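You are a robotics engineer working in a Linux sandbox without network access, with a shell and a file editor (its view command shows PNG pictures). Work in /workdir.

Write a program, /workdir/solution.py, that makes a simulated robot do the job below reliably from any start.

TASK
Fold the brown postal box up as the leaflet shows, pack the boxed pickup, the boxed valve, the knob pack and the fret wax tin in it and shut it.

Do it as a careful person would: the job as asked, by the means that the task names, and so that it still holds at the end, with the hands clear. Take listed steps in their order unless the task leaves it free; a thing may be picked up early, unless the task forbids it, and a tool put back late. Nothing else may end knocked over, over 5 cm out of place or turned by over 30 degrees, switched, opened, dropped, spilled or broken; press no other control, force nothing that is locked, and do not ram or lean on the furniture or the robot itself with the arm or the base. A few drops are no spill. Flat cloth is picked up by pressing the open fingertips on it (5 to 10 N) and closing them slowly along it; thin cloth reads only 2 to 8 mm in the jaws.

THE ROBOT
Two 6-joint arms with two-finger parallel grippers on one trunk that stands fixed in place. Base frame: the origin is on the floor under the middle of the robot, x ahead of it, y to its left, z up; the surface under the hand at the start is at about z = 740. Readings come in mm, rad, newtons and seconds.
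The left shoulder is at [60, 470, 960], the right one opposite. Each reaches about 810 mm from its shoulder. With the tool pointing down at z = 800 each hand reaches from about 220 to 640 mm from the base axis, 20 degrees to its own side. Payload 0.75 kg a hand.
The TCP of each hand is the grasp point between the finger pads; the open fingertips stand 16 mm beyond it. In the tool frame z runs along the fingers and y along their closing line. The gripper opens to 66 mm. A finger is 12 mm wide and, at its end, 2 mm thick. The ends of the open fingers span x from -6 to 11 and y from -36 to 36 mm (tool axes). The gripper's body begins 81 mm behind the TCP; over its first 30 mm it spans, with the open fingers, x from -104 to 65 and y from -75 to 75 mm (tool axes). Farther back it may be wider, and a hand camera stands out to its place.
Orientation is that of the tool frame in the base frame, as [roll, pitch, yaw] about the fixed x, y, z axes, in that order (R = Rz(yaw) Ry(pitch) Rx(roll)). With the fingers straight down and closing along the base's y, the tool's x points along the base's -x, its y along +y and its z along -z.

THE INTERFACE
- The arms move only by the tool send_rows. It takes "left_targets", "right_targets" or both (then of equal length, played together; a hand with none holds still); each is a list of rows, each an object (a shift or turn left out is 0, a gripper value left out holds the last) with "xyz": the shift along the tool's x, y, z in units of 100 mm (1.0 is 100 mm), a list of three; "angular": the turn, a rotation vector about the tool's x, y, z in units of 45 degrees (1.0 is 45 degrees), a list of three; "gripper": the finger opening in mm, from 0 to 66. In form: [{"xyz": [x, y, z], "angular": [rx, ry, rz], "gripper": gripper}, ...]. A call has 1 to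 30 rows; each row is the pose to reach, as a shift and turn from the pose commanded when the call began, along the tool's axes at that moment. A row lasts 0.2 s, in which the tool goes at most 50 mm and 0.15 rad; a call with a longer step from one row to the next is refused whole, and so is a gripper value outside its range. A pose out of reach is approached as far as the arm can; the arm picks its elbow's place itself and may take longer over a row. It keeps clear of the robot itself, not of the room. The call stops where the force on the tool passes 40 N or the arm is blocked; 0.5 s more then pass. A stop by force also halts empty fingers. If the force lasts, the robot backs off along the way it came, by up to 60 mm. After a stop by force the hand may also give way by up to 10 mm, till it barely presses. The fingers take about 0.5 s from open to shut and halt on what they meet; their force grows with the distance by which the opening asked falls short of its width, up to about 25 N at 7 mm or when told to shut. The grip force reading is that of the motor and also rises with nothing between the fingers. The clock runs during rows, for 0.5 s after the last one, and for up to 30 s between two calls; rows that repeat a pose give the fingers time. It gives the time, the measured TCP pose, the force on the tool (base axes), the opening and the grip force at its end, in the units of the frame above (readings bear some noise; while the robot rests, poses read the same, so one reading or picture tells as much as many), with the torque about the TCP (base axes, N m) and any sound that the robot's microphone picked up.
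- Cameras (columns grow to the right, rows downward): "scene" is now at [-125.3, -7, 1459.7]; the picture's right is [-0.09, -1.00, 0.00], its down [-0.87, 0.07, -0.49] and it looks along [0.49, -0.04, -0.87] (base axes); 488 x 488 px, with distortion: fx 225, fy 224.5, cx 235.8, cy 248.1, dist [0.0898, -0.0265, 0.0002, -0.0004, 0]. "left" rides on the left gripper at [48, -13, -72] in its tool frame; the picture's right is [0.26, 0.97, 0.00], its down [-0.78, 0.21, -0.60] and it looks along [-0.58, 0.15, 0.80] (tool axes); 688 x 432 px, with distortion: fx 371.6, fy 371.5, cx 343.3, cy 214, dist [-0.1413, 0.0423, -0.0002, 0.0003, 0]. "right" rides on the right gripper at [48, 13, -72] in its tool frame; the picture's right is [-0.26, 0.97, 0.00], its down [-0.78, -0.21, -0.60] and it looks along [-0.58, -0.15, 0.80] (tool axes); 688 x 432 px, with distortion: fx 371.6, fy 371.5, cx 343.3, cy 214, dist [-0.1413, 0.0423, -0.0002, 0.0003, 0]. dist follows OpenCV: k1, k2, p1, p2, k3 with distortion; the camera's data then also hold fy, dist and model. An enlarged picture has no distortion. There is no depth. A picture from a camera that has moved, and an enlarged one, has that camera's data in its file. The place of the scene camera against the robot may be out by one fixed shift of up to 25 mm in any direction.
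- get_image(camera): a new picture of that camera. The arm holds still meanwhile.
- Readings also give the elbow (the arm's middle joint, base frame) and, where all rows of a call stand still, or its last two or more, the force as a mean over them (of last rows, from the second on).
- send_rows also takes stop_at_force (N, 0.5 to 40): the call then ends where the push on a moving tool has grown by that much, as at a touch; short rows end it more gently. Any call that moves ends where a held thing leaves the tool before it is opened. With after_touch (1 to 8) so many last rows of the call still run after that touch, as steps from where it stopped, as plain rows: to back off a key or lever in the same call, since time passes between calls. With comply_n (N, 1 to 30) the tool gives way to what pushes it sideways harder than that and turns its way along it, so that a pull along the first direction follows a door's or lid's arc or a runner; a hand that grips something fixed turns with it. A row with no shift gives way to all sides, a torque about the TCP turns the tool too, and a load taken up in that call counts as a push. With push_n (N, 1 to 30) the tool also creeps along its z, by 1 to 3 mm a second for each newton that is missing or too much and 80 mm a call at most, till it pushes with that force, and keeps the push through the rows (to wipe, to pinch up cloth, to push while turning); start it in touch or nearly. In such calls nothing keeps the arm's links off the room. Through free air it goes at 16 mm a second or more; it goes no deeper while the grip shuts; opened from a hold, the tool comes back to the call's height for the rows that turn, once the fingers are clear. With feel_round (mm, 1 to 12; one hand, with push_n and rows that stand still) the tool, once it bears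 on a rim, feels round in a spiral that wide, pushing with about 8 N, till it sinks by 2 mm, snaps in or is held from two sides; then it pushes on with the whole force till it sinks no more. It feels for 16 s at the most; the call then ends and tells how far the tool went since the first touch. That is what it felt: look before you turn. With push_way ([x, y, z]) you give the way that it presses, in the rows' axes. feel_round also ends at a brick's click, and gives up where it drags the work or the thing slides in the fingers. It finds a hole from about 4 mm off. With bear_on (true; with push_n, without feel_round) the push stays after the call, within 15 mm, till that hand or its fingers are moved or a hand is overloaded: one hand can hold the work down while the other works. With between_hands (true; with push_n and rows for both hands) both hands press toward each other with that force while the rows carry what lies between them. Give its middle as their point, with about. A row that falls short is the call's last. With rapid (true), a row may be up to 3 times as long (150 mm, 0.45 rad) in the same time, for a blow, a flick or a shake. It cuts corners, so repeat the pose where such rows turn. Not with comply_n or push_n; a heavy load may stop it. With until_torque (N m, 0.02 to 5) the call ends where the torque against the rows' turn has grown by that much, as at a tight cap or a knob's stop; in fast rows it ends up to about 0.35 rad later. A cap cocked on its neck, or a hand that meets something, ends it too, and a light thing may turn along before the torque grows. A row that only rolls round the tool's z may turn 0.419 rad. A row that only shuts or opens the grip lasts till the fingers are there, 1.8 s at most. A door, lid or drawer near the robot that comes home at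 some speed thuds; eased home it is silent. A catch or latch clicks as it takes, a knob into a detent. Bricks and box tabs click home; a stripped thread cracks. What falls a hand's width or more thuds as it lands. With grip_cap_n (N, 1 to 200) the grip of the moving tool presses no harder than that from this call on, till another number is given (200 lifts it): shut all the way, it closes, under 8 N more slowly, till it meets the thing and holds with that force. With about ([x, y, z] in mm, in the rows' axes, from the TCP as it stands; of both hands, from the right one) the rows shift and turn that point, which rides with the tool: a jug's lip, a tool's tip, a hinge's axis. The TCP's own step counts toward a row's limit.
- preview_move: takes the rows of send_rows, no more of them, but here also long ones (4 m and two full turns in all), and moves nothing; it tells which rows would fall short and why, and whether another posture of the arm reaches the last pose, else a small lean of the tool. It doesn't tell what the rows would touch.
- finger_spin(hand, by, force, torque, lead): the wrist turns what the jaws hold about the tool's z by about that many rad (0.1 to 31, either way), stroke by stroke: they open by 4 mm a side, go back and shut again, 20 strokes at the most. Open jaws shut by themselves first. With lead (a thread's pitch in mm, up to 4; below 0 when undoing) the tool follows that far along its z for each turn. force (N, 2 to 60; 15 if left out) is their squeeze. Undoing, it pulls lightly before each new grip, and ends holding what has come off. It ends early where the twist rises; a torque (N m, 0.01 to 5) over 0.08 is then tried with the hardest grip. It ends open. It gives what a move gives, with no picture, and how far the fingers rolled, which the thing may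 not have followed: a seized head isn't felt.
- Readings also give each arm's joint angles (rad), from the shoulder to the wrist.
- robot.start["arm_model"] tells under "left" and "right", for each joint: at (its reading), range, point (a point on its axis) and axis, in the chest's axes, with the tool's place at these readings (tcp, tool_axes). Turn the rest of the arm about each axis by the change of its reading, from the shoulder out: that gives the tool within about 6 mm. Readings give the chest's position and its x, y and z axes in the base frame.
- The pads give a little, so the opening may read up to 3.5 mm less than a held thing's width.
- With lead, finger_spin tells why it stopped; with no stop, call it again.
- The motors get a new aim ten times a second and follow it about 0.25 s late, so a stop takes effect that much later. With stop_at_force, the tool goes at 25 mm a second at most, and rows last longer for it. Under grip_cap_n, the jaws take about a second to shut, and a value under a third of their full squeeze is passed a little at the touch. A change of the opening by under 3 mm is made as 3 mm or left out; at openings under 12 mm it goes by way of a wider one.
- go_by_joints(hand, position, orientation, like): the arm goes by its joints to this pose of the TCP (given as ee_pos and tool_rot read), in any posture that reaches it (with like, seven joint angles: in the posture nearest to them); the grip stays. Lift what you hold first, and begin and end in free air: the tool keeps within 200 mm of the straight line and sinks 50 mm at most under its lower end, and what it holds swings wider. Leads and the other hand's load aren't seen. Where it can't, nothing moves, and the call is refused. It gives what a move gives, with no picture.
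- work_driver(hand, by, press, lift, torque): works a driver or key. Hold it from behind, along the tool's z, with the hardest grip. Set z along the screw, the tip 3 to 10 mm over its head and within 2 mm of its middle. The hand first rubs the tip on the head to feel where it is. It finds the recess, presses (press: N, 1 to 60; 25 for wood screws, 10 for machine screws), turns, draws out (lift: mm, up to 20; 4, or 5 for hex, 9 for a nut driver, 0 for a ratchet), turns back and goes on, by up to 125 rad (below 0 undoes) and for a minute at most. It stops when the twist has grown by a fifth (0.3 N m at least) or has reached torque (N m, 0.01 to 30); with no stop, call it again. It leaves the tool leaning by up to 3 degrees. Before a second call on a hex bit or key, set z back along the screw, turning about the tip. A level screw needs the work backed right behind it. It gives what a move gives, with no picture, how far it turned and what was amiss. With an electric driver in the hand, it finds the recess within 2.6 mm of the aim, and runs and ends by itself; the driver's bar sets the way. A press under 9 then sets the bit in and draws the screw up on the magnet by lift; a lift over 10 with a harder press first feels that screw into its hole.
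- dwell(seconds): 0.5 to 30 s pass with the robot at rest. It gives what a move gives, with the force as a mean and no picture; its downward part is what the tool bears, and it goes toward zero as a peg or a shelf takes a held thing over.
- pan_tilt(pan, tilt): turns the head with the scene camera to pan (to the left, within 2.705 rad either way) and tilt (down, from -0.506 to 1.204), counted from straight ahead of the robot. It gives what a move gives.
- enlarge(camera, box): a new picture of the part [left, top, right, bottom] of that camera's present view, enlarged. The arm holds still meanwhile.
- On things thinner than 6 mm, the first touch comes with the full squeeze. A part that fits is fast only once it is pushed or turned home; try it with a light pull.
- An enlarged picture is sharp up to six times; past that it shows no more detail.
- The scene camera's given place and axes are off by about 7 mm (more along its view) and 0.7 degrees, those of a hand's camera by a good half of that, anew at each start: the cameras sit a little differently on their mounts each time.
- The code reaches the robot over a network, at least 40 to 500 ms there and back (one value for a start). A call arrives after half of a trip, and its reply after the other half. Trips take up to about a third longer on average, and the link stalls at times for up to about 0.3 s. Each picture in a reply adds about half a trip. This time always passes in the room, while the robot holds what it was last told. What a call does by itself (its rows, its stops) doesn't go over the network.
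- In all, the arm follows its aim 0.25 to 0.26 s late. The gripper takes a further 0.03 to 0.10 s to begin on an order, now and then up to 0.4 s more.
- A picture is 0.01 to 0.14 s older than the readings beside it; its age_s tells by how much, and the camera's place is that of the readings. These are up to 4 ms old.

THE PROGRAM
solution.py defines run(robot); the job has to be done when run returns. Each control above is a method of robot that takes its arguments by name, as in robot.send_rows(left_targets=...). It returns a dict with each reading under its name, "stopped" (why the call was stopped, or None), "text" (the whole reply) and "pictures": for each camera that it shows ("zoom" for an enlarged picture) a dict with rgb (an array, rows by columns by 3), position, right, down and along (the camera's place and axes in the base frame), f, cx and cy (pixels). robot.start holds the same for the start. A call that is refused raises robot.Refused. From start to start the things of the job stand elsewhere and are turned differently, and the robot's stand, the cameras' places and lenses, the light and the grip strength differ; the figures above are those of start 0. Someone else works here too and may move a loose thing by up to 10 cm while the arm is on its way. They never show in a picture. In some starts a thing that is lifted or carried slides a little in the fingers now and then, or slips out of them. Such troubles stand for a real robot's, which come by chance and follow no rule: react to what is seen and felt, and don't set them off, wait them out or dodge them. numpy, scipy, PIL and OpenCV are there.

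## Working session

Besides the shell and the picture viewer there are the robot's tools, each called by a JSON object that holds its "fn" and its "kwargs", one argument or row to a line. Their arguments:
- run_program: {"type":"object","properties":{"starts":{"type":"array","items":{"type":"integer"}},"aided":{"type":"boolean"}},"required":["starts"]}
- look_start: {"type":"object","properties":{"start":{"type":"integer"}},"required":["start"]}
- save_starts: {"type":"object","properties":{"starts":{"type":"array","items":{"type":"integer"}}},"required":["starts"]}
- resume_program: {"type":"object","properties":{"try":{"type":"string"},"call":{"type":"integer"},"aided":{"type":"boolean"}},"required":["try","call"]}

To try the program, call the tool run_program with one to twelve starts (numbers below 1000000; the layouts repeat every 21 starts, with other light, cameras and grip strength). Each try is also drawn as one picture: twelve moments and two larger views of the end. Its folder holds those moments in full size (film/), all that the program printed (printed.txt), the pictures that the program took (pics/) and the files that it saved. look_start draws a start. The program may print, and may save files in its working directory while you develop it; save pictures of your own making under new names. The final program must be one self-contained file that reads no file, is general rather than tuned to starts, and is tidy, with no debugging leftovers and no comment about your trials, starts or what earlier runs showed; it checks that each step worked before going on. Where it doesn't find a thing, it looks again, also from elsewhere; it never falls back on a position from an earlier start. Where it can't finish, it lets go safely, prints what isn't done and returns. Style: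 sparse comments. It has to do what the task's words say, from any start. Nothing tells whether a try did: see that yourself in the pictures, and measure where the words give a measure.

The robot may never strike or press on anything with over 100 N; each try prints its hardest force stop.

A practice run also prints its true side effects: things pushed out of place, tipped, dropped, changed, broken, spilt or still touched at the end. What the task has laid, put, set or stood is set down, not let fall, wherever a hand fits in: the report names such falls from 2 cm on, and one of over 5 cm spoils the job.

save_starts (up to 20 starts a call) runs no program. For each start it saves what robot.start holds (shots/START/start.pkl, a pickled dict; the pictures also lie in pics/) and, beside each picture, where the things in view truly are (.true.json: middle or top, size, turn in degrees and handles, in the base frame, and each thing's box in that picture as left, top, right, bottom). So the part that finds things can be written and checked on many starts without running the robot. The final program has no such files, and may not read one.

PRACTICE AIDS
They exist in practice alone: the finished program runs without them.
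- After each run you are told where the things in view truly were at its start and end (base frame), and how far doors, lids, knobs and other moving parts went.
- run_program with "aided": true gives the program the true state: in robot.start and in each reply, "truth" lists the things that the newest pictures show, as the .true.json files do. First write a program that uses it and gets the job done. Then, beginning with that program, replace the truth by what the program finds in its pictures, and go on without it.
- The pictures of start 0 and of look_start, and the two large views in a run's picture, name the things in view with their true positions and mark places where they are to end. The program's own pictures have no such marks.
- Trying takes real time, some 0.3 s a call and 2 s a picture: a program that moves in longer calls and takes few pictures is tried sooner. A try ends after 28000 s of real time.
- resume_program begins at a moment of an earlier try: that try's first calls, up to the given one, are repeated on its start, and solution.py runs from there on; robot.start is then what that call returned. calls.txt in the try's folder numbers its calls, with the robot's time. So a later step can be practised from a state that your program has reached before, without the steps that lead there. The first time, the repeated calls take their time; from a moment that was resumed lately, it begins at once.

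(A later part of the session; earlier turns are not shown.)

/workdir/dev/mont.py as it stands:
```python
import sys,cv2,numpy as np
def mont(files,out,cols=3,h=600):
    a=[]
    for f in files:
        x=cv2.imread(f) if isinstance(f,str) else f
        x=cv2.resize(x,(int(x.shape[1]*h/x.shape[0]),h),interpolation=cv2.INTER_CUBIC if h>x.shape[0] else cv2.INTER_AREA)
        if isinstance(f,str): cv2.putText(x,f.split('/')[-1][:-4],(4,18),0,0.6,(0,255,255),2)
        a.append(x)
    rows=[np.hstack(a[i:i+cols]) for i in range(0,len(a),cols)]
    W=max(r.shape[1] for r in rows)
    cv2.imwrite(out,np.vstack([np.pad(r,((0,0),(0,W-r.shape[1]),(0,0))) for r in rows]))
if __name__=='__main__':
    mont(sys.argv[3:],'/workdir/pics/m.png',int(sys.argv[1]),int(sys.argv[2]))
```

{"fn": "run_program", "kwargs": {
  "starts": [133,137,138,139,140,141,142,143,144,145,154]
}}

```text
start 133: the program ran to its end; ended at 1336 s after 549 calls; force stops 0; side effects: none; picture: runs/076_start133/film.png
truly, at the start (base frame, mm): brown postal box middle [336.0, -79.0, 741.0], turned -27.0 degrees; boxed pickup middle [390.0, -394.0, 752.0], turned -38.0 degrees; brown postal box inside top [336.0, -78.0, 743.0], turned -27.0 degrees; boxed valve middle [508.0, -338.0, 753.0], turned 124.0 degrees; knob pack middle [354.0, 298.0, 751.0], turned -29.0 degrees; fret wax tin middle [540.0, 321.0, 750.0], turned 53.0 degrees; brown postal box left back ear middle [276.0, 73.0, 741.0], turned to 0.0 degrees (shut 90.0, open 0.0); brown postal box right front ear middle [395.0, -231.0, 741.0], turned to -0.0 degrees (shut 90.0, open 0.0); brown postal box left lid wing middle [334.0, 163.0, 741.0], turned to 0.0 degrees (shut 90.0, open 0.0); brown postal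 box back wall middle [385.0, 17.0, 741.0], turned to -0.0 degrees (shut 90.0, open 0.0); brown postal box lid middle [433.0, 108.0, 741.0], turned to 0.0 degrees (shut 90.0, open 0.0); brown postal box front wall middle [286.0, -176.0, 741.0], turned to -0.0 degrees (shut 90.0, open 0.0); brown postal box right side middle [445.0, -136.0, 741.0], turned to 0.0 degrees (shut 90.0, open 0.0); brown postal box wall top middle [272.0, -202.0, 741.0], turned to -0.0 degrees (shut 90.0, open 0.0); brown postal box inner wall middle [259.0, -228.0, 741.0], turned to -0.0 degrees (shut 90.0, open 0.0); brown postal box left side middle [226.0, -23.0, 741.0], turned to 0.0 degrees (shut 90.0, open 0.0)
truly, at the end (base frame, mm): brown postal box middle [412.0, -30.0, 741.0], turned 2.0 degrees; fret wax tin middle [369.0, -58.0, 753.0], turned -6.0 degrees; brown postal box wall top middle [414.0, -109.0, 795.0], turned to 83.1 degrees (shut 90.0, open 0.0); brown postal box front wall middle [414.0, -112.0, 768.0], turned to 89.5 degrees (shut 90.0, open 0.0); brown postal box inner wall middle [414.0, -105.0, 769.0], turned to 96.0 degrees (shut 90.0, open 0.0); brown postal box lid flap middle [414.0, -101.0, 766.0], turned to 85.6 degrees (shut 90.0, open 0.0); brown postal box back wall middle [409.0, 52.0, 768.0], turned to 88.2 degrees (shut 90.0, open 0.0); brown postal box left side middle [315.0, -33.0, 768.0], turned to 89.6 degrees (shut 90.0, open 0.0)
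truly, parts that move: brown postal box left back ear turns from 90 (shut) to 0 (open) degrees: 0 at the start, -47.5 to 152.8 on the way, 89.5 at the end; brown postal box right front ear turns from 90 (shut) to 0 (open) degrees: -0 at the start, -26 to 155.7 on the way, 89.6 at the end; brown postal box left lid wing turns from 90 (shut) to 0 (open) degrees: 0 at the start, 0 to 143.7 on the way, 88.1 at the end; brown postal box back wall turns from 90 (shut) to 0 (open) degrees: -0 at the start, -1.8 to 90.5 on the way, 88.2 at the end; brown postal box lid turns from 90 (shut) to 0 (open) degrees: 0 at the start, -0.1 to 94.2 on the way, 94.2 at the end; brown postal box front wall turns from 90 (shut) to 0 (open) degrees: -0 at the start, -0.1 to 90.5 on the way, 89.5 at the end; brown postal box right side turns from 90 (shut) to 0 (open) degrees: 0 at the start, 0 to 145.7 on the way, 89.6 at the end; brown postal box wall top turns from 90 (shut) to 0 (open) degrees: -0 at the start, -0.1 to 85.4 on the way, 83.1 at the end
The box is folded, packed and shut.

start 137: the program ran to its end; ended at 1277 s after 530 calls; force stops 0; side effects: none; picture: runs/076_start137/film.png
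truly, at the start (base frame, mm): brown postal box middle [366.0, -77.0, 741.0], turned -15.0 degrees; boxed pickup middle [558.0, -363.0, 752.0], turned -169.0 degrees; brown postal box inside top [367.0, -75.0, 743.0], turned -15.0 degrees; boxed valve middle [388.0, -371.0, 753.0], turned -46.0 degrees; knob pack middle [432.0, 383.0, 751.0], turned -138.0 degrees; fret wax tin middle [646.0, 202.0, 750.0], turned 54.0 degrees; brown postal box left back ear middle [275.0, 59.0, 741.0], turned to 0.0 degrees (shut 90.0, open 0.0); brown postal box back wall middle [394.0, 28.0, 741.0], turned to -0.0 degrees (shut 90.0, open 0.0); brown postal box left lid wing middle [313.0, 160.0, 741.0], turned to 0.0 degrees (shut 90.0, open 0.0); brown postal box lid middle [421.0, 127.0, 741.0], turned to 0.0 degrees (shut 90.0, open 0.0); brown postal box front wall middle [338.0, -181.0, 741.0], turned to -0.0 degrees (shut 90.0, open 0.0); brown postal box wall top middle [330.0, -210.0, 741.0], turned to -0.0 degrees (shut 90.0, open 0.0); brown postal box left side middle [247.0, -45.0, 741.0], turned to 0.0 degrees (shut 90.0, open 0.0); brown postal box inner wall middle [323.0, -239.0, 741.0], turned to -0.0 degrees (shut 90.0, open 0.0); brown postal box lid flap middle [447.0, 222.0, 741.0], turned to 0.0 degrees (shut 90.0, open 0.0); brown postal box left front ear middle [220.0, -149.0, 741.0], turned to -0.0 degrees (shut 90.0, open 0.0)
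truly, at the end (base frame, mm): brown postal box middle [411.0, -29.0, 741.0], turned 0.0 degrees; fret wax tin middle [368.0, -55.0, 753.0], turned -6.0 degrees; brown postal box wall top middle [411.0, -107.0, 795.0], turned to 88.3 degrees (shut 90.0, open 0.0); brown postal box front wall middle [411.0, -110.0, 768.0], turned to 89.5 degrees (shut 90.0, open 0.0); brown postal box inner wall middle [411.0, -103.0, 769.0], turned to 90.9 degrees (shut 90.0, open 0.0); brown postal box lid flap middle [411.0, -99.0, 766.0], turned to 85.1 degrees (shut 90.0, open 0.0); brown postal box back wall middle [411.0, 54.0, 768.0], turned to 87.8 degrees (shut 90.0, open 0.0)
truly, parts that move: brown postal box left back ear turns from 90 (shut) to 0 (open) degrees: 0 at the start, -50.1 to 152.3 on the way, 89.5 at the end; brown postal box back wall turns from 90 (shut) to 0 (open) degrees: -0 at the start, -1.7 to 90.5 on the way, 87.8 at the end; brown postal box left lid wing turns from 90 (shut) to 0 (open) degrees: 0 at the start, 0 to 143.2 on the way, 88.1 at the end; brown postal box lid turns from 90 (shut) to 0 (open) degrees: 0 at the start, -0.1 to 94.6 on the way, 94.6 at the end; brown postal box front wall turns from 90 (shut) to 0 (open) degrees: -0 at the start, -0.1 to 90.5 on the way, 89.5 at the end; brown postal box wall top turns from 90 (shut) to 0 (open) degrees: -0 at the start, -0.2 to 90.6 on the way, 88.3 at the end; brown postal box left side turns from 90 (shut) to 0 (open) degrees: 0 at the start, 0 to 152.5 on the way, 89.7 at the end; brown postal box inner wall turns from 90 (shut) to 0 (open) degrees: -0 at the start, -0 to 131.3 on the way, 90.9 at the end
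The box is folded, packed and shut.

start 138: the program ran to its end; ended at 1397 s after 536 calls; force stops 0; side effects: none; picture: runs/076_start138/film.png
truly, at the start (base frame, mm): brown postal box middle [447.0, -55.0, 741.0], turned -2.0 degrees; boxed pickup middle [345.0, -297.0, 752.0], turned 110.0 degrees; brown postal box inside top [447.0, -53.0, 743.0], turned -2.0 degrees; boxed valve middle [567.0, -454.0, 753.0], turned -95.0 degrees; knob pack middle [717.0, 265.0, 751.0], turned -80.0 degrees; fret wax tin middle [537.0, 440.0, 750.0], turned 95.0 degrees; brown postal box left lid wing middle [341.0, 163.0, 741.0], turned to 0.0 degrees (shut 90.0, open 0.0); brown postal box left front ear middle [320.0, -159.0, 741.0], turned to -0.0 degrees (shut 90.0, open 0.0); brown postal box left back ear middle [327.0, 56.0, 741.0], turned to 0.0 degrees (shut 90.0, open 0.0); brown postal box inner wall middle [441.0, -222.0, 741.0], turned to -0.0 degrees (shut 90.0, open 0.0); brown postal box wall top middle [442.0, -193.0, 741.0], turned to -0.0 degrees (shut 90.0, open 0.0); brown postal box front wall middle [443.0, -163.0, 741.0], turned to -0.0 degrees (shut 90.0, open 0.0); brown postal box lid middle [453.0, 156.0, 741.0], turned to 0.0 degrees (shut 90.0, open 0.0); brown postal box back wall middle [450.0, 53.0, 741.0], turned to -0.0 degrees (shut 90.0, open 0.0); brown postal box left side middle [324.0, -51.0, 741.0], turned to 0.0 degrees (shut 90.0, open 0.0); brown postal box lid flap middle [456.0, 255.0, 741.0], turned to 0.0 degrees (shut 90.0, open 0.0)
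truly, at the end (base frame, mm): brown postal box middle [404.0, -29.0, 741.0], turned 0.0 degrees; fret wax tin middle [359.0, -58.0, 753.0], turned -19.0 degrees; brown postal box wall top middle [404.0, -107.0, 795.0], turned to 81.1 degrees (shut 90.0, open 0.0); brown postal box front wall middle [404.0, -110.0, 768.0], turned to 89.5 degrees (shut 90.0, open 0.0); brown postal box inner wall middle [404.0, -103.0, 769.0], turned to 98.0 degrees (shut 90.0, open 0.0); brown postal box lid flap middle [404.0, -99.0, 766.0], turned to 85.1 degrees (shut 90.0, open 0.0); brown postal box back wall middle [404.0, 54.0, 768.0], turned to 87.7 degrees (shut 90.0, open 0.0)
truly, parts that move: brown postal box left lid wing turns from 90 (shut) to 0 (open) degrees: 0 at the start, 0 to 143 on the way, 88.1 at the end; brown postal box left front ear turns from 90 (shut) to 0 (open) degrees: -0 at the start, -53.5 to 156.1 on the way, 89.6 at the end; brown postal box left back ear turns from 90 (shut) to 0 (open) degrees: 0 at the start, -53.5 to 153 on the way, 89.5 at the end; brown postal box inner wall turns from 90 (shut) to 0 (open) degrees: -0 at the start, -0 to 126.1 on the way, 98 at the end; brown postal box wall top turns from 90 (shut) to 0 (open) degrees: -0 at the start, -0.1 to 83.3 on the way, 81.1 at the end; brown postal box front wall turns from 90 (shut) to 0 (open) degrees: -0 at the start, -0.1 to 90.5 on the way, 89.5 at the end; brown postal box lid turns from 90 (shut) to 0 (open) degrees: 0 at the start, -0.1 to 94.7 on the way, 94.7 at the end; brown postal box back wall turns from 90 (shut) to 0 (open) degrees: -0 at the start, -1.6 to 90.5 on the way, 87.7 at the end
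The box is folded, packed and shut.

start 139: the program ran to its end; ended at 1235 s after 546 calls; force stops 0; side effects: none; picture: runs/076_start139/film.png
truly, at the start (base frame, mm): brown postal box middle [395.0, -166.0, 741.0], turned 29.0 degrees; boxed pickup middle [306.0, -493.0, 752.0], turned -126.0 degrees; brown postal box inside top [394.0, -164.0, 743.0], turned 29.0 degrees; boxed valve middle [434.0, -445.0, 753.0], turned 13.0 degrees; knob pack middle [417.0, 361.0, 751.0], turned 60.0 degrees; fret wax tin middle [574.0, 140.0, 750.0], turned -140.0 degrees; brown postal box right lid wing middle [391.0, 77.0, 741.0], turned to 0.0 degrees (shut 90.0, open 0.0); brown postal box lid middle [294.0, 20.0, 741.0], turned to 0.0 degrees (shut 90.0, open 0.0); brown postal box wall top middle [462.0, -287.0, 741.0], turned to -0.0 degrees (shut 90.0, open 0.0); brown postal box front wall middle [447.0, -261.0, 741.0], turned to -0.0 degrees (shut 90.0, open 0.0); brown postal box left front ear middle [339.0, -319.0, 741.0], turned to -0.0 degrees (shut 90.0, open 0.0); brown postal box inner wall middle [476.0, -313.0, 741.0], turned to -0.0 degrees (shut 90.0, open 0.0); brown postal box lid flap middle [246.0, 106.0, 741.0], turned to 0.0 degrees (shut 90.0, open 0.0); brown postal box right back ear middle [451.0, -12.0, 741.0], turned to 0.0 degrees (shut 90.0, open 0.0); brown postal box back wall middle [343.0, -71.0, 741.0], turned to -0.0 degrees (shut 90.0, open 0.0); brown postal box left side middle [287.0, -225.0, 741.0], turned to 0.0 degrees (shut 90.0, open 0.0)
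truly, at the end (base frame, mm): brown postal box middle [410.0, -20.0, 741.0], turned -2.0 degrees; fret wax tin middle [364.0, -48.0, 753.0], turned -172.0 degrees; brown postal box wall top middle [407.0, -98.0, 795.0], turned to 89.1 degrees (shut 90.0, open 0.0); brown postal box front wall middle [407.0, -101.0, 768.0], turned to 89.5 degrees (shut 90.0, open 0.0); brown postal box inner wall middle [407.0, -94.0, 769.0], turned to 90.1 degrees (shut 90.0, open 0.0); brown postal box lid flap middle [407.0, -90.0, 766.0], turned to 85.1 degrees (shut 90.0, open 0.0); brown postal box back wall middle [413.0, 63.0, 768.0], turned to 87.8 degrees (shut 90.0, open 0.0)
truly, parts that move: brown postal box right lid wing turns from 90 (shut) to 0 (open) degrees: 0 at the start, 0 to 145 on the way, 88.1 at the end; brown postal box lid turns from 90 (shut) to 0 (open) degrees: 0 at the start, -1 to 94.7 on the way, 94.7 at the end; brown postal box wall top turns from 90 (shut) to 0 (open) degrees: -0 at the start, -0.1 to 91.3 on the way, 89.1 at the end; brown postal box front wall turns from 90 (shut) to 0 (open) degrees: -0 at the start, -0.1 to 90.5 on the way, 89.5 at the end; brown postal box left front ear turns from 90 (shut) to 0 (open) degrees: -0 at the start, -52.7 to 156.8 on the way, 89.6 at the end; brown postal box inner wall turns from 90 (shut) to 0 (open) degrees: -0 at the start, -0 to 128.6 on the way, 90.1 at the end; brown postal box lid flap turns from 90 (shut) to 0 (open) degrees: 0 at the start, -23.3 to 131.8 on the way, 85.1 at the end; brown postal box right back ear turns from 90 (shut) to 0 (open) degrees: 0 at the start, -26.8 to 152.3 on the way, 87.4 at the end
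The box is folded, packed and shut.

start 140: the program ran to its end; ended at 1306 s after 529 calls; force stops 0; side effects: none; picture: runs/076_start140/film.png
truly, at the start (base frame, mm): brown postal box middle [347.0, -11.0, 741.0], turned -37.0 degrees; boxed pickup middle [532.0, -417.0, 752.0], turned -107.0 degrees; brown postal box inside top [348.0, -10.0, 743.0], turned -37.0 degrees; boxed valve middle [310.0, -322.0, 753.0], turned 32.0 degrees; knob pack middle [386.0, 337.0, 751.0], turned -110.0 degrees; fret wax tin middle [608.0, 346.0, 750.0], turned 130.0 degrees; brown postal box right front ear middle [380.0, -171.0, 741.0], turned to -0.0 degrees (shut 90.0, open 0.0); brown postal box right side middle [445.0, -86.0, 741.0], turned to 0.0 degrees (shut 90.0, open 0.0); brown postal box left back ear middle [315.0, 149.0, 741.0], turned to 0.0 degrees (shut 90.0, open 0.0); brown postal box front wall middle [282.0, -97.0, 741.0], turned to -0.0 degrees (shut 90.0, open 0.0); brown postal box wall top middle [263.0, -121.0, 741.0], turned to -0.0 degrees (shut 90.0, open 0.0); brown postal box back wall middle [413.0, 75.0, 741.0], turned to -0.0 degrees (shut 90.0, open 0.0); brown postal box left lid wing middle [388.0, 228.0, 741.0], turned to 0.0 degrees (shut 90.0, open 0.0); brown postal box inner wall middle [246.0, -145.0, 741.0], turned to -0.0 degrees (shut 90.0, open 0.0); brown postal box left side middle [249.0, 63.0, 741.0], turned to 0.0 degrees (shut 90.0, open 0.0); brown postal box lid middle [475.0, 157.0, 741.0], turned to 0.0 degrees (shut 90.0, open 0.0)
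truly, at the end (base frame, mm): brown postal box middle [413.0, -31.0, 741.0], turned 0.0 degrees; fret wax tin middle [369.0, -58.0, 753.0], turned 39.0 degrees; brown postal box wall top middle [414.0, -109.0, 795.0], turned to 81.3 degrees (shut 90.0, open 0.0); brown postal box front wall middle [414.0, -113.0, 768.0], turned to 89.5 degrees (shut 90.0, open 0.0); brown postal box inner wall middle [414.0, -106.0, 769.0], turned to 97.8 degrees (shut 90.0, open 0.0); brown postal box lid flap middle [414.0, -101.0, 766.0], turned to 85.4 degrees (shut 90.0, open 0.0); brown postal box back wall middle [413.0, 52.0, 768.0], turned to 88.0 degrees (shut 90.0, open 0.0)
truly, parts that move: brown postal box right front ear turns from 90 (shut) to 0 (open) degrees: -0 at the start, -27.8 to 155.7 on the way, 89.6 at the end; brown postal box right side turns from 90 (shut) to 0 (open) degrees: 0 at the start, 0 to 146.3 on the way, 89.7 at the end; brown postal box left back ear turns from 90 (shut) to 0 (open) degrees: 0 at the start, -32.3 to 152.3 on the way, 89.5 at the end; brown postal box front wall turns from 90 (shut) to 0 (open) degrees: -0 at the start, -0.1 to 90.5 on the way, 89.5 at the end; brown postal box wall top turns from 90 (shut) to 0 (open) degrees: -0 at the start, -0.1 to 83.6 on the way, 81.3 at the end; brown postal box back wall turns from 90 (shut) to 0 (open) degrees: -0 at the start, -1.5 to 90.5 on the way, 88 at the end; brown postal box left lid wing turns from 90 (shut) to 0 (open) degrees: 0 at the start, 0 to 144.7 on the way, 88.1 at the end; brown postal box inner wall turns from 90 (shut) to 0 (open) degrees: -0 at the start, -0 to 133 on the way, 97.8 at the end
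The box is folded, packed and shut.

start 141: the program ran to its end; ended at 1114 s after 505 calls; force stops 0; side effects: none; picture: runs/076_start141/film.png
truly, at the start (base frame, mm): brown postal box middle [448.0, 39.0, 741.0], turned -175.0 degrees; boxed pickup middle [542.0, -387.0, 752.0], turned 44.0 degrees; brown postal box inside top [448.0, 38.0, 743.0], turned -175.0 degrees; boxed valve middle [279.0, -230.0, 753.0], turned -77.0 degrees; knob pack middle [672.0, 283.0, 751.0], turned 171.0 degrees; fret wax tin middle [341.0, 379.0, 750.0], turned -171.0 degrees; brown postal box wall top middle [437.0, 177.0, 741.0], turned to -0.0 degrees (shut 90.0, open 0.0); brown postal box inner wall middle [435.0, 206.0, 741.0], turned to -0.0 degrees (shut 90.0, open 0.0); brown postal box front wall middle [439.0, 147.0, 741.0], turned to -0.0 degrees (shut 90.0, open 0.0); brown postal box right front ear middle [317.0, 137.0, 741.0], turned to -0.0 degrees (shut 90.0, open 0.0); brown postal box right side middle [325.0, 29.0, 741.0], turned to 0.0 degrees (shut 90.0, open 0.0); brown postal box right back ear middle [334.0, -78.0, 741.0], turned to 0.0 degrees (shut 90.0, open 0.0); brown postal box right lid wing middle [353.0, -184.0, 741.0], turned to 0.0 degrees (shut 90.0, open 0.0); brown postal box left front ear middle [562.0, 156.0, 741.0], turned to -0.0 degrees (shut 90.0, open 0.0); brown postal box back wall middle [456.0, -69.0, 741.0], turned to -0.0 degrees (shut 90.0, open 0.0); brown postal box lid middle [465.0, -171.0, 741.0], turned to 0.0 degrees (shut 90.0, open 0.0)
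truly, at the end (base frame, mm): brown postal box middle [405.0, 28.0, 741.0], turned 179.0 degrees; fret wax tin middle [449.0, -13.0, 753.0], turned -49.0 degrees; brown postal box wall top middle [407.0, 107.0, 795.0], turned to 83.9 degrees (shut 90.0, open 0.0); brown postal box front wall middle [407.0, 110.0, 768.0], turned to 89.5 degrees (shut 90.0, open 0.0); brown postal box inner wall middle [407.0, 103.0, 769.0], turned to 95.3 degrees (shut 90.0, open 0.0); brown postal box lid flap middle [407.0, 99.0, 766.0], turned to 85.1 degrees (shut 90.0, open 0.0); brown postal box back wall middle [404.0, -54.0, 768.0], turned to 87.8 degrees (shut 90.0, open 0.0)
truly, parts that move: brown postal box wall top turns from 90 (shut) to 0 (open) degrees: -0 at the start, -0.1 to 86.1 on the way, 83.9 at the end; brown postal box inner wall turns from 90 (shut) to 0 (open) degrees: -0 at the start, -0 to 129.5 on the way, 95.3 at the end; brown postal box front wall turns from 90 (shut) to 0 (open) degrees: -0 at the start, -0.1 to 90.5 on the way, 89.5 at the end; brown postal box right front ear turns from 90 (shut) to 0 (open) degrees: -0 at the start, -37.9 to 156.1 on the way, 89.6 at the end; brown postal box right side turns from 90 (shut) to 0 (open) degrees: 0 at the start, 0 to 149 on the way, 88.9 at the end; brown postal box right back ear turns from 90 (shut) to 0 (open) degrees: 0 at the start, -37.8 to 153.1 on the way, 89.7 at the end; brown postal box right lid wing turns from 90 (shut) to 0 (open) degrees: 0 at the start, -0.4 to 144.2 on the way, 88.1 at the end; brown postal box left front ear turns from 90 (shut) to 0 (open) degrees: -0 at the start, -27.9 to 156.1 on the way, 89.6 at the end
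The box is folded, packed and shut.

start 142: the program ran to its end; ended at 1208 s after 526 calls; force stops 0; side effects: none; picture: runs/076_start142/film.png
truly, at the start (base frame, mm): brown postal box middle [447.0, -45.0, 741.0], turned 20.0 degrees; boxed pickup middle [358.0, -459.0, 752.0], turned 180.0 degrees; brown postal box inside top [446.0, -43.0, 743.0], turned 20.0 degrees; boxed valve middle [514.0, -291.0, 753.0], turned 4.0 degrees; knob pack middle [365.0, 344.0, 751.0], turned -173.0 degrees; fret wax tin middle [641.0, 356.0, 750.0], turned -39.0 degrees; brown postal box left front ear middle [368.0, -188.0, 741.0], turned to -0.0 degrees (shut 90.0, open 0.0); brown postal box front wall middle [484.0, -147.0, 741.0], turned to -0.0 degrees (shut 90.0, open 0.0); brown postal box left side middle [331.0, -87.0, 741.0], turned to 0.0 degrees (shut 90.0, open 0.0); brown postal box wall top middle [494.0, -175.0, 741.0], turned to -0.0 degrees (shut 90.0, open 0.0); brown postal box inner wall middle [504.0, -203.0, 741.0], turned to -0.0 degrees (shut 90.0, open 0.0); brown postal box left back ear middle [295.0, 15.0, 741.0], turned to 0.0 degrees (shut 90.0, open 0.0); brown postal box right front ear middle [599.0, -105.0, 741.0], turned to -0.0 degrees (shut 90.0, open 0.0); brown postal box left lid wing middle [269.0, 119.0, 741.0], turned to 0.0 degrees (shut 90.0, open 0.0); brown postal box back wall middle [410.0, 57.0, 741.0], turned to -0.0 degrees (shut 90.0, open 0.0); brown postal box right side middle [563.0, -3.0, 741.0], turned to 0.0 degrees (shut 90.0, open 0.0)
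truly, at the end (base frame, mm): brown postal box middle [415.0, -22.0, 741.0], turned -1.0 degrees; fret wax tin middle [373.0, -52.0, 753.0], turned -131.0 degrees; brown postal box wall top middle [414.0, -101.0, 795.0], turned to 84.9 degrees (shut 90.0, open 0.0); brown postal box front wall middle [414.0, -104.0, 768.0], turned to 89.5 degrees (shut 90.0, open 0.0); brown postal box inner wall middle [414.0, -97.0, 769.0], turned to 94.3 degrees (shut 90.0, open 0.0); brown postal box lid flap middle [414.0, -92.0, 766.0], turned to 85.1 degrees (shut 90.0, open 0.0); brown postal box back wall middle [416.0, 60.0, 768.0], turned to 87.7 degrees (shut 90.0, open 0.0)
truly, parts that move: brown postal box left front ear turns from 90 (shut) to 0 (open) degrees: -0 at the start, -32.2 to 155.8 on the way, 89.6 at the end; brown postal box front wall turns from 90 (shut) to 0 (open) degrees: -0 at the start, -0.1 to 90.5 on the way, 89.5 at the end; brown postal box left side turns from 90 (shut) to 0 (open) degrees: 0 at the start, 0 to 147.9 on the way, 89.7 at the end; brown postal box wall top turns from 90 (shut) to 0 (open) degrees: -0 at the start, -0.1 to 87 on the way, 84.9 at the end; brown postal box inner wall turns from 90 (shut) to 0 (open) degrees: -0 at the start, -0 to 130.4 on the way, 94.3 at the end; brown postal box left back ear turns from 90 (shut) to 0 (open) degrees: 0 at the start, -32.1 to 152.9 on the way, 89.5 at the end; brown postal box right front ear turns from 90 (shut) to 0 (open) degrees: -0 at the start, -27.9 to 155.2 on the way, 89.6 at the end; brown postal box left lid wing turns from 90 (shut) to 0 (open) degrees: 0 at the start, -0.5 to 144.1 on the way, 88.1 at the end
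The box is folded, packed and shut.

start 143: the program ran to its end; ended at 1278 s after 530 calls; force stops 0; side effects: none; picture: runs/076_start143/film.png
truly, at the start (base frame, mm): brown postal box middle [450.0, -105.0, 741.0], turned 31.0 degrees; boxed pickup middle [517.0, -353.0, 752.0], turned 29.0 degrees; brown postal box inside top [449.0, -104.0, 743.0], turned 31.0 degrees; boxed valve middle [293.0, -434.0, 753.0], turned -174.0 degrees; knob pack middle [408.0, 415.0, 751.0], turned 120.0 degrees; fret wax tin middle [274.0, 315.0, 750.0], turned -165.0 degrees; brown postal box left side middle [344.0, -168.0, 741.0], turned to 0.0 degrees (shut 90.0, open 0.0); brown postal box left front ear middle [400.0, -261.0, 741.0], turned to -0.0 degrees (shut 90.0, open 0.0); brown postal box lid middle [342.0, 76.0, 741.0], turned to 0.0 degrees (shut 90.0, open 0.0); brown postal box lid flap middle [292.0, 161.0, 741.0], turned to 0.0 degrees (shut 90.0, open 0.0); brown postal box left lid wing middle [244.0, 22.0, 741.0], turned to 0.0 degrees (shut 90.0, open 0.0); brown postal box front wall middle [506.0, -198.0, 741.0], turned to -0.0 degrees (shut 90.0, open 0.0); brown postal box left back ear middle [290.0, -76.0, 741.0], turned to 0.0 degrees (shut 90.0, open 0.0); brown postal box wall top middle [521.0, -224.0, 741.0], turned to -0.0 degrees (shut 90.0, open 0.0); brown postal box inner wall middle [536.0, -249.0, 741.0], turned to -0.0 degrees (shut 90.0, open 0.0); brown postal box back wall middle [395.0, -12.0, 741.0], turned to -0.0 degrees (shut 90.0, open 0.0)
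truly, at the end (base frame, mm): brown postal box middle [406.0, -28.0, 741.0], turned -2.0 degrees; fret wax tin middle [360.0, -52.0, 753.0], turned -46.0 degrees; brown postal box wall top middle [403.0, -107.0, 795.0], turned to 89.7 degrees (shut 90.0, open 0.0); brown postal box front wall middle [403.0, -110.0, 768.0], turned to 89.5 degrees (shut 90.0, open 0.0); brown postal box inner wall middle [403.0, -103.0, 768.0], turned to 89.6 degrees (shut 90.0, open 0.0); brown postal box lid flap middle [404.0, -99.0, 766.0], turned to 86.0 degrees (shut 90.0, open 0.0); brown postal box back wall middle [408.0, 54.0, 768.0], turned to 88.6 degrees (shut 90.0, open 0.0)
truly, parts that move: brown postal box left side turns from 90 (shut) to 0 (open) degrees: 0 at the start, 0 to 150.2 on the way, 89.6 at the end; brown postal box left front ear turns from 90 (shut) to 0 (open) degrees: -0 at the start, -41.6 to 156.5 on the way, 89.6 at the end; brown postal box lid turns from 90 (shut) to 0 (open) degrees: 0 at the start, -0.1 to 93.9 on the way, 93.9 at the end; brown postal box lid flap turns from 90 (shut) to 0 (open) degrees: 0 at the start, -23.5 to 130.8 on the way, 86 at the end; brown postal box left lid wing turns from 90 (shut) to 0 (open) degrees: 0 at the start, -0.4 to 143.4 on the way, 88.1 at the end; brown postal box front wall turns from 90 (shut) to 0 (open) degrees: -0 at the start, -0.1 to 90.5 on the way, 89.5 at the end; brown postal box left back ear turns from 90 (shut) to 0 (open) degrees: 0 at the start, -41.5 to 152.9 on the way, 89.5 at the end; brown postal box wall top turns from 90 (shut) to 0 (open) degrees: -0 at the start, -0.1 to 92.3 on the way, 89.7 at the end
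The box is folded, packed and shut.

start 144: the program ran to its end; ended at 1349 s after 522 calls; force stops 0; side effects: none; picture: runs/076_start144/film.png
truly, at the start (base frame, mm): brown postal box middle [405.0, 0.0, 741.0], turned 21.0 degrees; boxed pickup middle [563.0, -388.0, 752.0], turned -151.0 degrees; brown postal box inside top [404.0, 1.0, 743.0], turned 21.0 degrees; boxed valve middle [399.0, -364.0, 753.0], turned -116.0 degrees; knob pack middle [602.0, 240.0, 751.0], turned -64.0 degrees; fret wax tin middle [454.0, 378.0, 750.0], turned 112.0 degrees; brown postal box left front ear middle [328.0, -144.0, 741.0], turned to -0.0 degrees (shut 90.0, open 0.0); brown postal box left side middle [290.0, -44.0, 741.0], turned to 0.0 degrees (shut 90.0, open 0.0); brown postal box back wall middle [367.0, 101.0, 741.0], turned to -0.0 degrees (shut 90.0, open 0.0); brown postal box lid middle [330.0, 198.0, 741.0], turned to -0.0 degrees (shut 90.0, open 0.0); brown postal box front wall middle [443.0, -101.0, 741.0], turned to -0.0 degrees (shut 90.0, open 0.0); brown postal box wall top middle [454.0, -129.0, 741.0], turned to -0.0 degrees (shut 90.0, open 0.0); brown postal box inner wall middle [464.0, -157.0, 741.0], turned to -0.0 degrees (shut 90.0, open 0.0); brown postal box left lid wing middle [224.0, 161.0, 741.0], turned to 0.0 degrees (shut 90.0, open 0.0); brown postal box left back ear middle [252.0, 57.0, 741.0], turned to 0.0 degrees (shut 90.0, open 0.0); brown postal box right lid wing middle [434.0, 240.0, 741.0], turned to 0.0 degrees (shut 90.0, open 0.0)
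truly, at the end (base frame, mm): brown postal box middle [406.0, -35.0, 741.0], turned -1.0 degrees; fret wax tin middle [361.0, -59.0, 753.0], turned -131.0 degrees; brown postal box wall top middle [405.0, -113.0, 795.0], turned to 80.7 degrees (shut 90.0, open 0.0); brown postal box front wall middle [405.0, -117.0, 768.0], turned to 89.5 degrees (shut 90.0, open 0.0); brown postal box inner wall middle [405.0, -110.0, 770.0], turned to 98.4 degrees (shut 90.0, open 0.0); brown postal box lid flap middle [405.0, -105.0, 766.0], turned to 85.1 degrees (shut 90.0, open 0.0); brown postal box back wall middle [407.0, 48.0, 768.0], turned to 87.7 degrees (shut 90.0, open 0.0)
truly, parts that move: brown postal box left front ear turns from 90 (shut) to 0 (open) degrees: -0 at the start, -50.9 to 156.7 on the way, 89.6 at the end; brown postal box left side turns from 90 (shut) to 0 (open) degrees: 0 at the start, 0 to 152.6 on the way, 89.7 at the end; brown postal box back wall turns from 90 (shut) to 0 (open) degrees: -0 at the start, -1.6 to 90.5 on the way, 87.7 at the end; brown postal box lid turns from 90 (shut) to 0 (open) degrees: -0 at the start, -1.1 to 94.7 on the way, 94.7 at the end; brown postal box front wall turns from 90 (shut) to 0 (open) degrees: -0 at the start, -0.1 to 90.5 on the way, 89.5 at the end; brown postal box wall top turns from 90 (shut) to 0 (open) degrees: -0 at the start, -0.1 to 82.9 on the way, 80.7 at the end; brown postal box inner wall turns from 90 (shut) to 0 (open) degrees: -0 at the start, -0 to 126.9 on the way, 98.4 at the end; brown postal box left lid wing turns from 90 (shut) to 0 (open) degrees: 0 at the start, 0 to 144 on the way, 88.1 at the end
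The box is folded, packed and shut.

start 145: the program ran to its end; ended at 1188 s after 536 calls; force stops 0; side effects: none; picture: runs/076_start145/film.png
truly, at the start (base frame, mm): brown postal box middle [390.0, -38.0, 741.0], turned 9.0 degrees; boxed pickup middle [339.0, -355.0, 752.0], turned -54.0 degrees; brown postal box inside top [390.0, -36.0, 743.0], turned 9.0 degrees; boxed valve middle [447.0, -406.0, 753.0], turned 4.0 degrees; knob pack middle [553.0, 210.0, 751.0], turned -66.0 degrees; fret wax tin middle [512.0, 415.0, 750.0], turned -96.0 degrees; brown postal box inner wall middle [416.0, -204.0, 741.0], turned to -0.0 degrees (shut 90.0, open 0.0); brown postal box wall top middle [411.0, -175.0, 741.0], turned to -0.0 degrees (shut 90.0, open 0.0); brown postal box front wall middle [406.0, -145.0, 741.0], turned to -0.0 degrees (shut 90.0, open 0.0); brown postal box left front ear middle [285.0, -163.0, 741.0], turned to -0.0 degrees (shut 90.0, open 0.0); brown postal box lid middle [358.0, 171.0, 741.0], turned to 0.0 degrees (shut 90.0, open 0.0); brown postal box back wall middle [373.0, 69.0, 741.0], turned to -0.0 degrees (shut 90.0, open 0.0); brown postal box left lid wing middle [246.0, 157.0, 741.0], turned to 0.0 degrees (shut 90.0, open 0.0); brown postal box left back ear middle [252.0, 49.0, 741.0], turned to 0.0 degrees (shut 90.0, open 0.0); brown postal box left side middle [268.0, -57.0, 741.0], turned to 0.0 degrees (shut 90.0, open 0.0); brown postal box right front ear middle [528.0, -126.0, 741.0], turned to -0.0 degrees (shut 90.0, open 0.0)
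truly, at the end (base frame, mm): brown postal box middle [418.0, -29.0, 741.0], turned 0.0 degrees; fret wax tin middle [373.0, -59.0, 753.0], turned -8.0 degrees; brown postal box wall top middle [418.0, -108.0, 795.0], turned to 80.8 degrees (shut 90.0, open 0.0); brown postal box front wall middle [418.0, -111.0, 768.0], turned to 89.5 degrees (shut 90.0, open 0.0); brown postal box inner wall middle [418.0, -104.0, 770.0], turned to 98.3 degrees (shut 90.0, open 0.0); brown postal box lid flap middle [418.0, -100.0, 766.0], turned to 85.1 degrees (shut 90.0, open 0.0); brown postal box back wall middle [417.0, 53.0, 768.0], turned to 87.8 degrees (shut 90.0, open 0.0)
truly, parts that move: brown postal box inner wall turns from 90 (shut) to 0 (open) degrees: -0 at the start, -0 to 125.2 on the way, 98.3 at the end; brown postal box wall top turns from 90 (shut) to 0 (open) degrees: -0 at the start, -0.1 to 83 on the way, 80.8 at the end; brown postal box front wall turns from 90 (shut) to 0 (open) degrees: -0 at the start, -0.1 to 90.5 on the way, 89.5 at the end; brown postal box left front ear turns from 90 (shut) to 0 (open) degrees: -0 at the start, -56.8 to 157.1 on the way, 89.6 at the end; brown postal box lid turns from 90 (shut) to 0 (open) degrees: 0 at the start, -1.4 to 94.7 on the way, 94.7 at the end; brown postal box back wall turns from 90 (shut) to 0 (open) degrees: -0 at the start, -1.7 to 90.5 on the way, 87.8 at the end; brown postal box left lid wing turns from 90 (shut) to 0 (open) degrees: 0 at the start, -0.2 to 143.5 on the way, 88.1 at the end; brown postal box left back ear turns from 90 (shut) to 0 (open) degrees: 0 at the start, -56.8 to 153.1 on the way, 89.8 at the end
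The box is folded, packed and shut.

start 154: the program ran to its end; ended at 1298 s after 545 calls; force stops 0; side effects: none; picture: runs/076_start154/film.png
truly, at the start (base frame, mm): brown postal box middle [336.0, -80.0, 741.0], turned -27.0 degrees; boxed pickup middle [390.0, -394.0, 752.0], turned -38.0 degrees; brown postal box inside top [336.0, -78.0, 743.0], turned -27.0 degrees; boxed valve middle [507.0, -339.0, 753.0], turned 124.0 degrees; knob pack middle [354.0, 298.0, 751.0], turned -29.0 degrees; fret wax tin middle [540.0, 320.0, 750.0], turned 53.0 degrees; brown postal box right front ear middle [395.0, -232.0, 741.0], turned to -0.0 degrees (shut 90.0, open 0.0); brown postal box right side middle [445.0, -136.0, 741.0], turned to 0.0 degrees (shut 90.0, open 0.0); brown postal box front wall middle [286.0, -176.0, 741.0], turned to -0.0 degrees (shut 90.0, open 0.0); brown postal box wall top middle [272.0, -202.0, 741.0], turned to -0.0 degrees (shut 90.0, open 0.0); brown postal box inner wall middle [258.0, -228.0, 741.0], turned to -0.0 degrees (shut 90.0, open 0.0); brown postal box right back ear middle [494.0, -41.0, 741.0], turned to 0.0 degrees (shut 90.0, open 0.0); brown postal box left back ear middle [276.0, 73.0, 741.0], turned to 0.0 degrees (shut 90.0, open 0.0); brown postal box left lid wing middle [334.0, 163.0, 741.0], turned to 0.0 degrees (shut 90.0, open 0.0); brown postal box left side middle [226.0, -23.0, 741.0], turned to 0.0 degrees (shut 90.0, open 0.0); brown postal box back wall middle [385.0, 17.0, 741.0], turned to -0.0 degrees (shut 90.0, open 0.0)
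truly, at the end (base frame, mm): brown postal box middle [412.0, -26.0, 741.0], turned 2.0 degrees; fret wax tin middle [369.0, -57.0, 753.0], turned -7.0 degrees; brown postal box wall top middle [414.0, -104.0, 795.0], turned to 82.4 degrees (shut 90.0, open 0.0); brown postal box front wall middle [415.0, -108.0, 768.0], turned to 89.5 degrees (shut 90.0, open 0.0); brown postal box inner wall middle [414.0, -100.0, 769.0], turned to 96.8 degrees (shut 90.0, open 0.0); brown postal box lid flap middle [414.0, -96.0, 766.0], turned to 85.1 degrees (shut 90.0, open 0.0); brown postal box back wall middle [409.0, 57.0, 768.0], turned to 87.8 degrees (shut 90.0, open 0.0)
truly, parts that move: brown postal box right front ear turns from 90 (shut) to 0 (open) degrees: -0 at the start, -27.9 to 157.1 on the way, 89.6 at the end; brown postal box right side turns from 90 (shut) to 0 (open) degrees: 0 at the start, 0 to 146.7 on the way, 89.7 at the end; brown postal box front wall turns from 90 (shut) to 0 (open) degrees: -0 at the start, -0.1 to 90.5 on the way, 89.5 at the end; brown postal box wall top turns from 90 (shut) to 0 (open) degrees: -0 at the start, -0.1 to 84.5 on the way, 82.4 at the end; brown postal box inner wall turns from 90 (shut) to 0 (open) degrees: -0 at the start, -0 to 129.1 on the way, 96.8 at the end; brown postal box right back ear turns from 90 (shut) to 0 (open) degrees: 0 at the start, -27.9 to 151.9 on the way, 86.8 at the end; brown postal box left back ear turns from 90 (shut) to 0 (open) degrees: 0 at the start, -39.1 to 152.7 on the way, 89.7 at the end; brown postal box left lid wing turns from 90 (shut) to 0 (open) degrees: 0 at the start, 0 to 143 on the way, 88.1 at the end
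The box is folded, packed and shut.
```

```bash
cd /workdir; cmp solution.py runs/076_start137/solution.py && echo same; grep -nE "truth|open\(|pickle|import " solution.py; python3 - <<'E'
import cv2,numpy as np,sys,glob,os
sys.path.insert(0,'dev')
from mont import mont
a=[];b=[]
for s in (133,137,138,139,140,141,142,143,144,145,154):
    x=cv2.imread(f'runs/076_start{s}/film.png')[690:870,200:440].repeat(2,0).repeat(2,1)
    cv2.putText(x,str(s),(4,24),0,0.9,(0,255,255),2); a.append(x)
    z=sorted(glob.glob(f'runs/076_start{s}/pics/*_zoom.png'))
    for f in (z[-3],z[-1]):
        y=cv2.imread(f); cv2.putText(y,f'{s} {os.path.basename(f)[:3]}',(4,34),0,1.2,(0,255,255),3); b.append(y)
mont(a,'pics/ends.png',4,300); mont(b,'pics/m.png',6,300)
E
sed -n 352,382p runs/076_start133/calls.txt | tr '\n' ';'
```

```text
same
7:import copy
8:import re
9:from dataclasses import dataclass, field, replace
10:from functools import partial
12:import cv2
13:import numpy as np
14:from scipy.ndimage import gaussian_filter1d, map_coordinates
15:from scipy.spatial.transform import Rotation
352 833.2 s send_rows;353 835.5 s send_rows;354 837.1 s send_rows;355 840.1 s send_rows;356 841.1 s send_rows;357 846.0 s send_rows;358 847.0 s send_rows;359 847.3 s enlarge;360 847.8 s get_image;361 849.3 s send_rows;362 852.1 s send_rows;363 853.1 s send_rows;364 857.2 s send_rows;365 857.5 s enlarge;366 858.0 s enlarge;367 861.4 s send_rows;368 863.9 s send_rows;369 864.2 s enlarge;370 867.2 s send_rows;371 868.6 s send_rows;372 869.0 s enlarge;373 870.6 s send_rows;374 872.7 s send_rows;375 873.0 s enlarge;376 875.8 s send_rows;377 877.4 s send_rows;378 880.2 s send_rows;379 883.9 s send_rows;380 887.7 s send_rows;381 888.0 s enlarge;382 890.8 s send_rows;
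```

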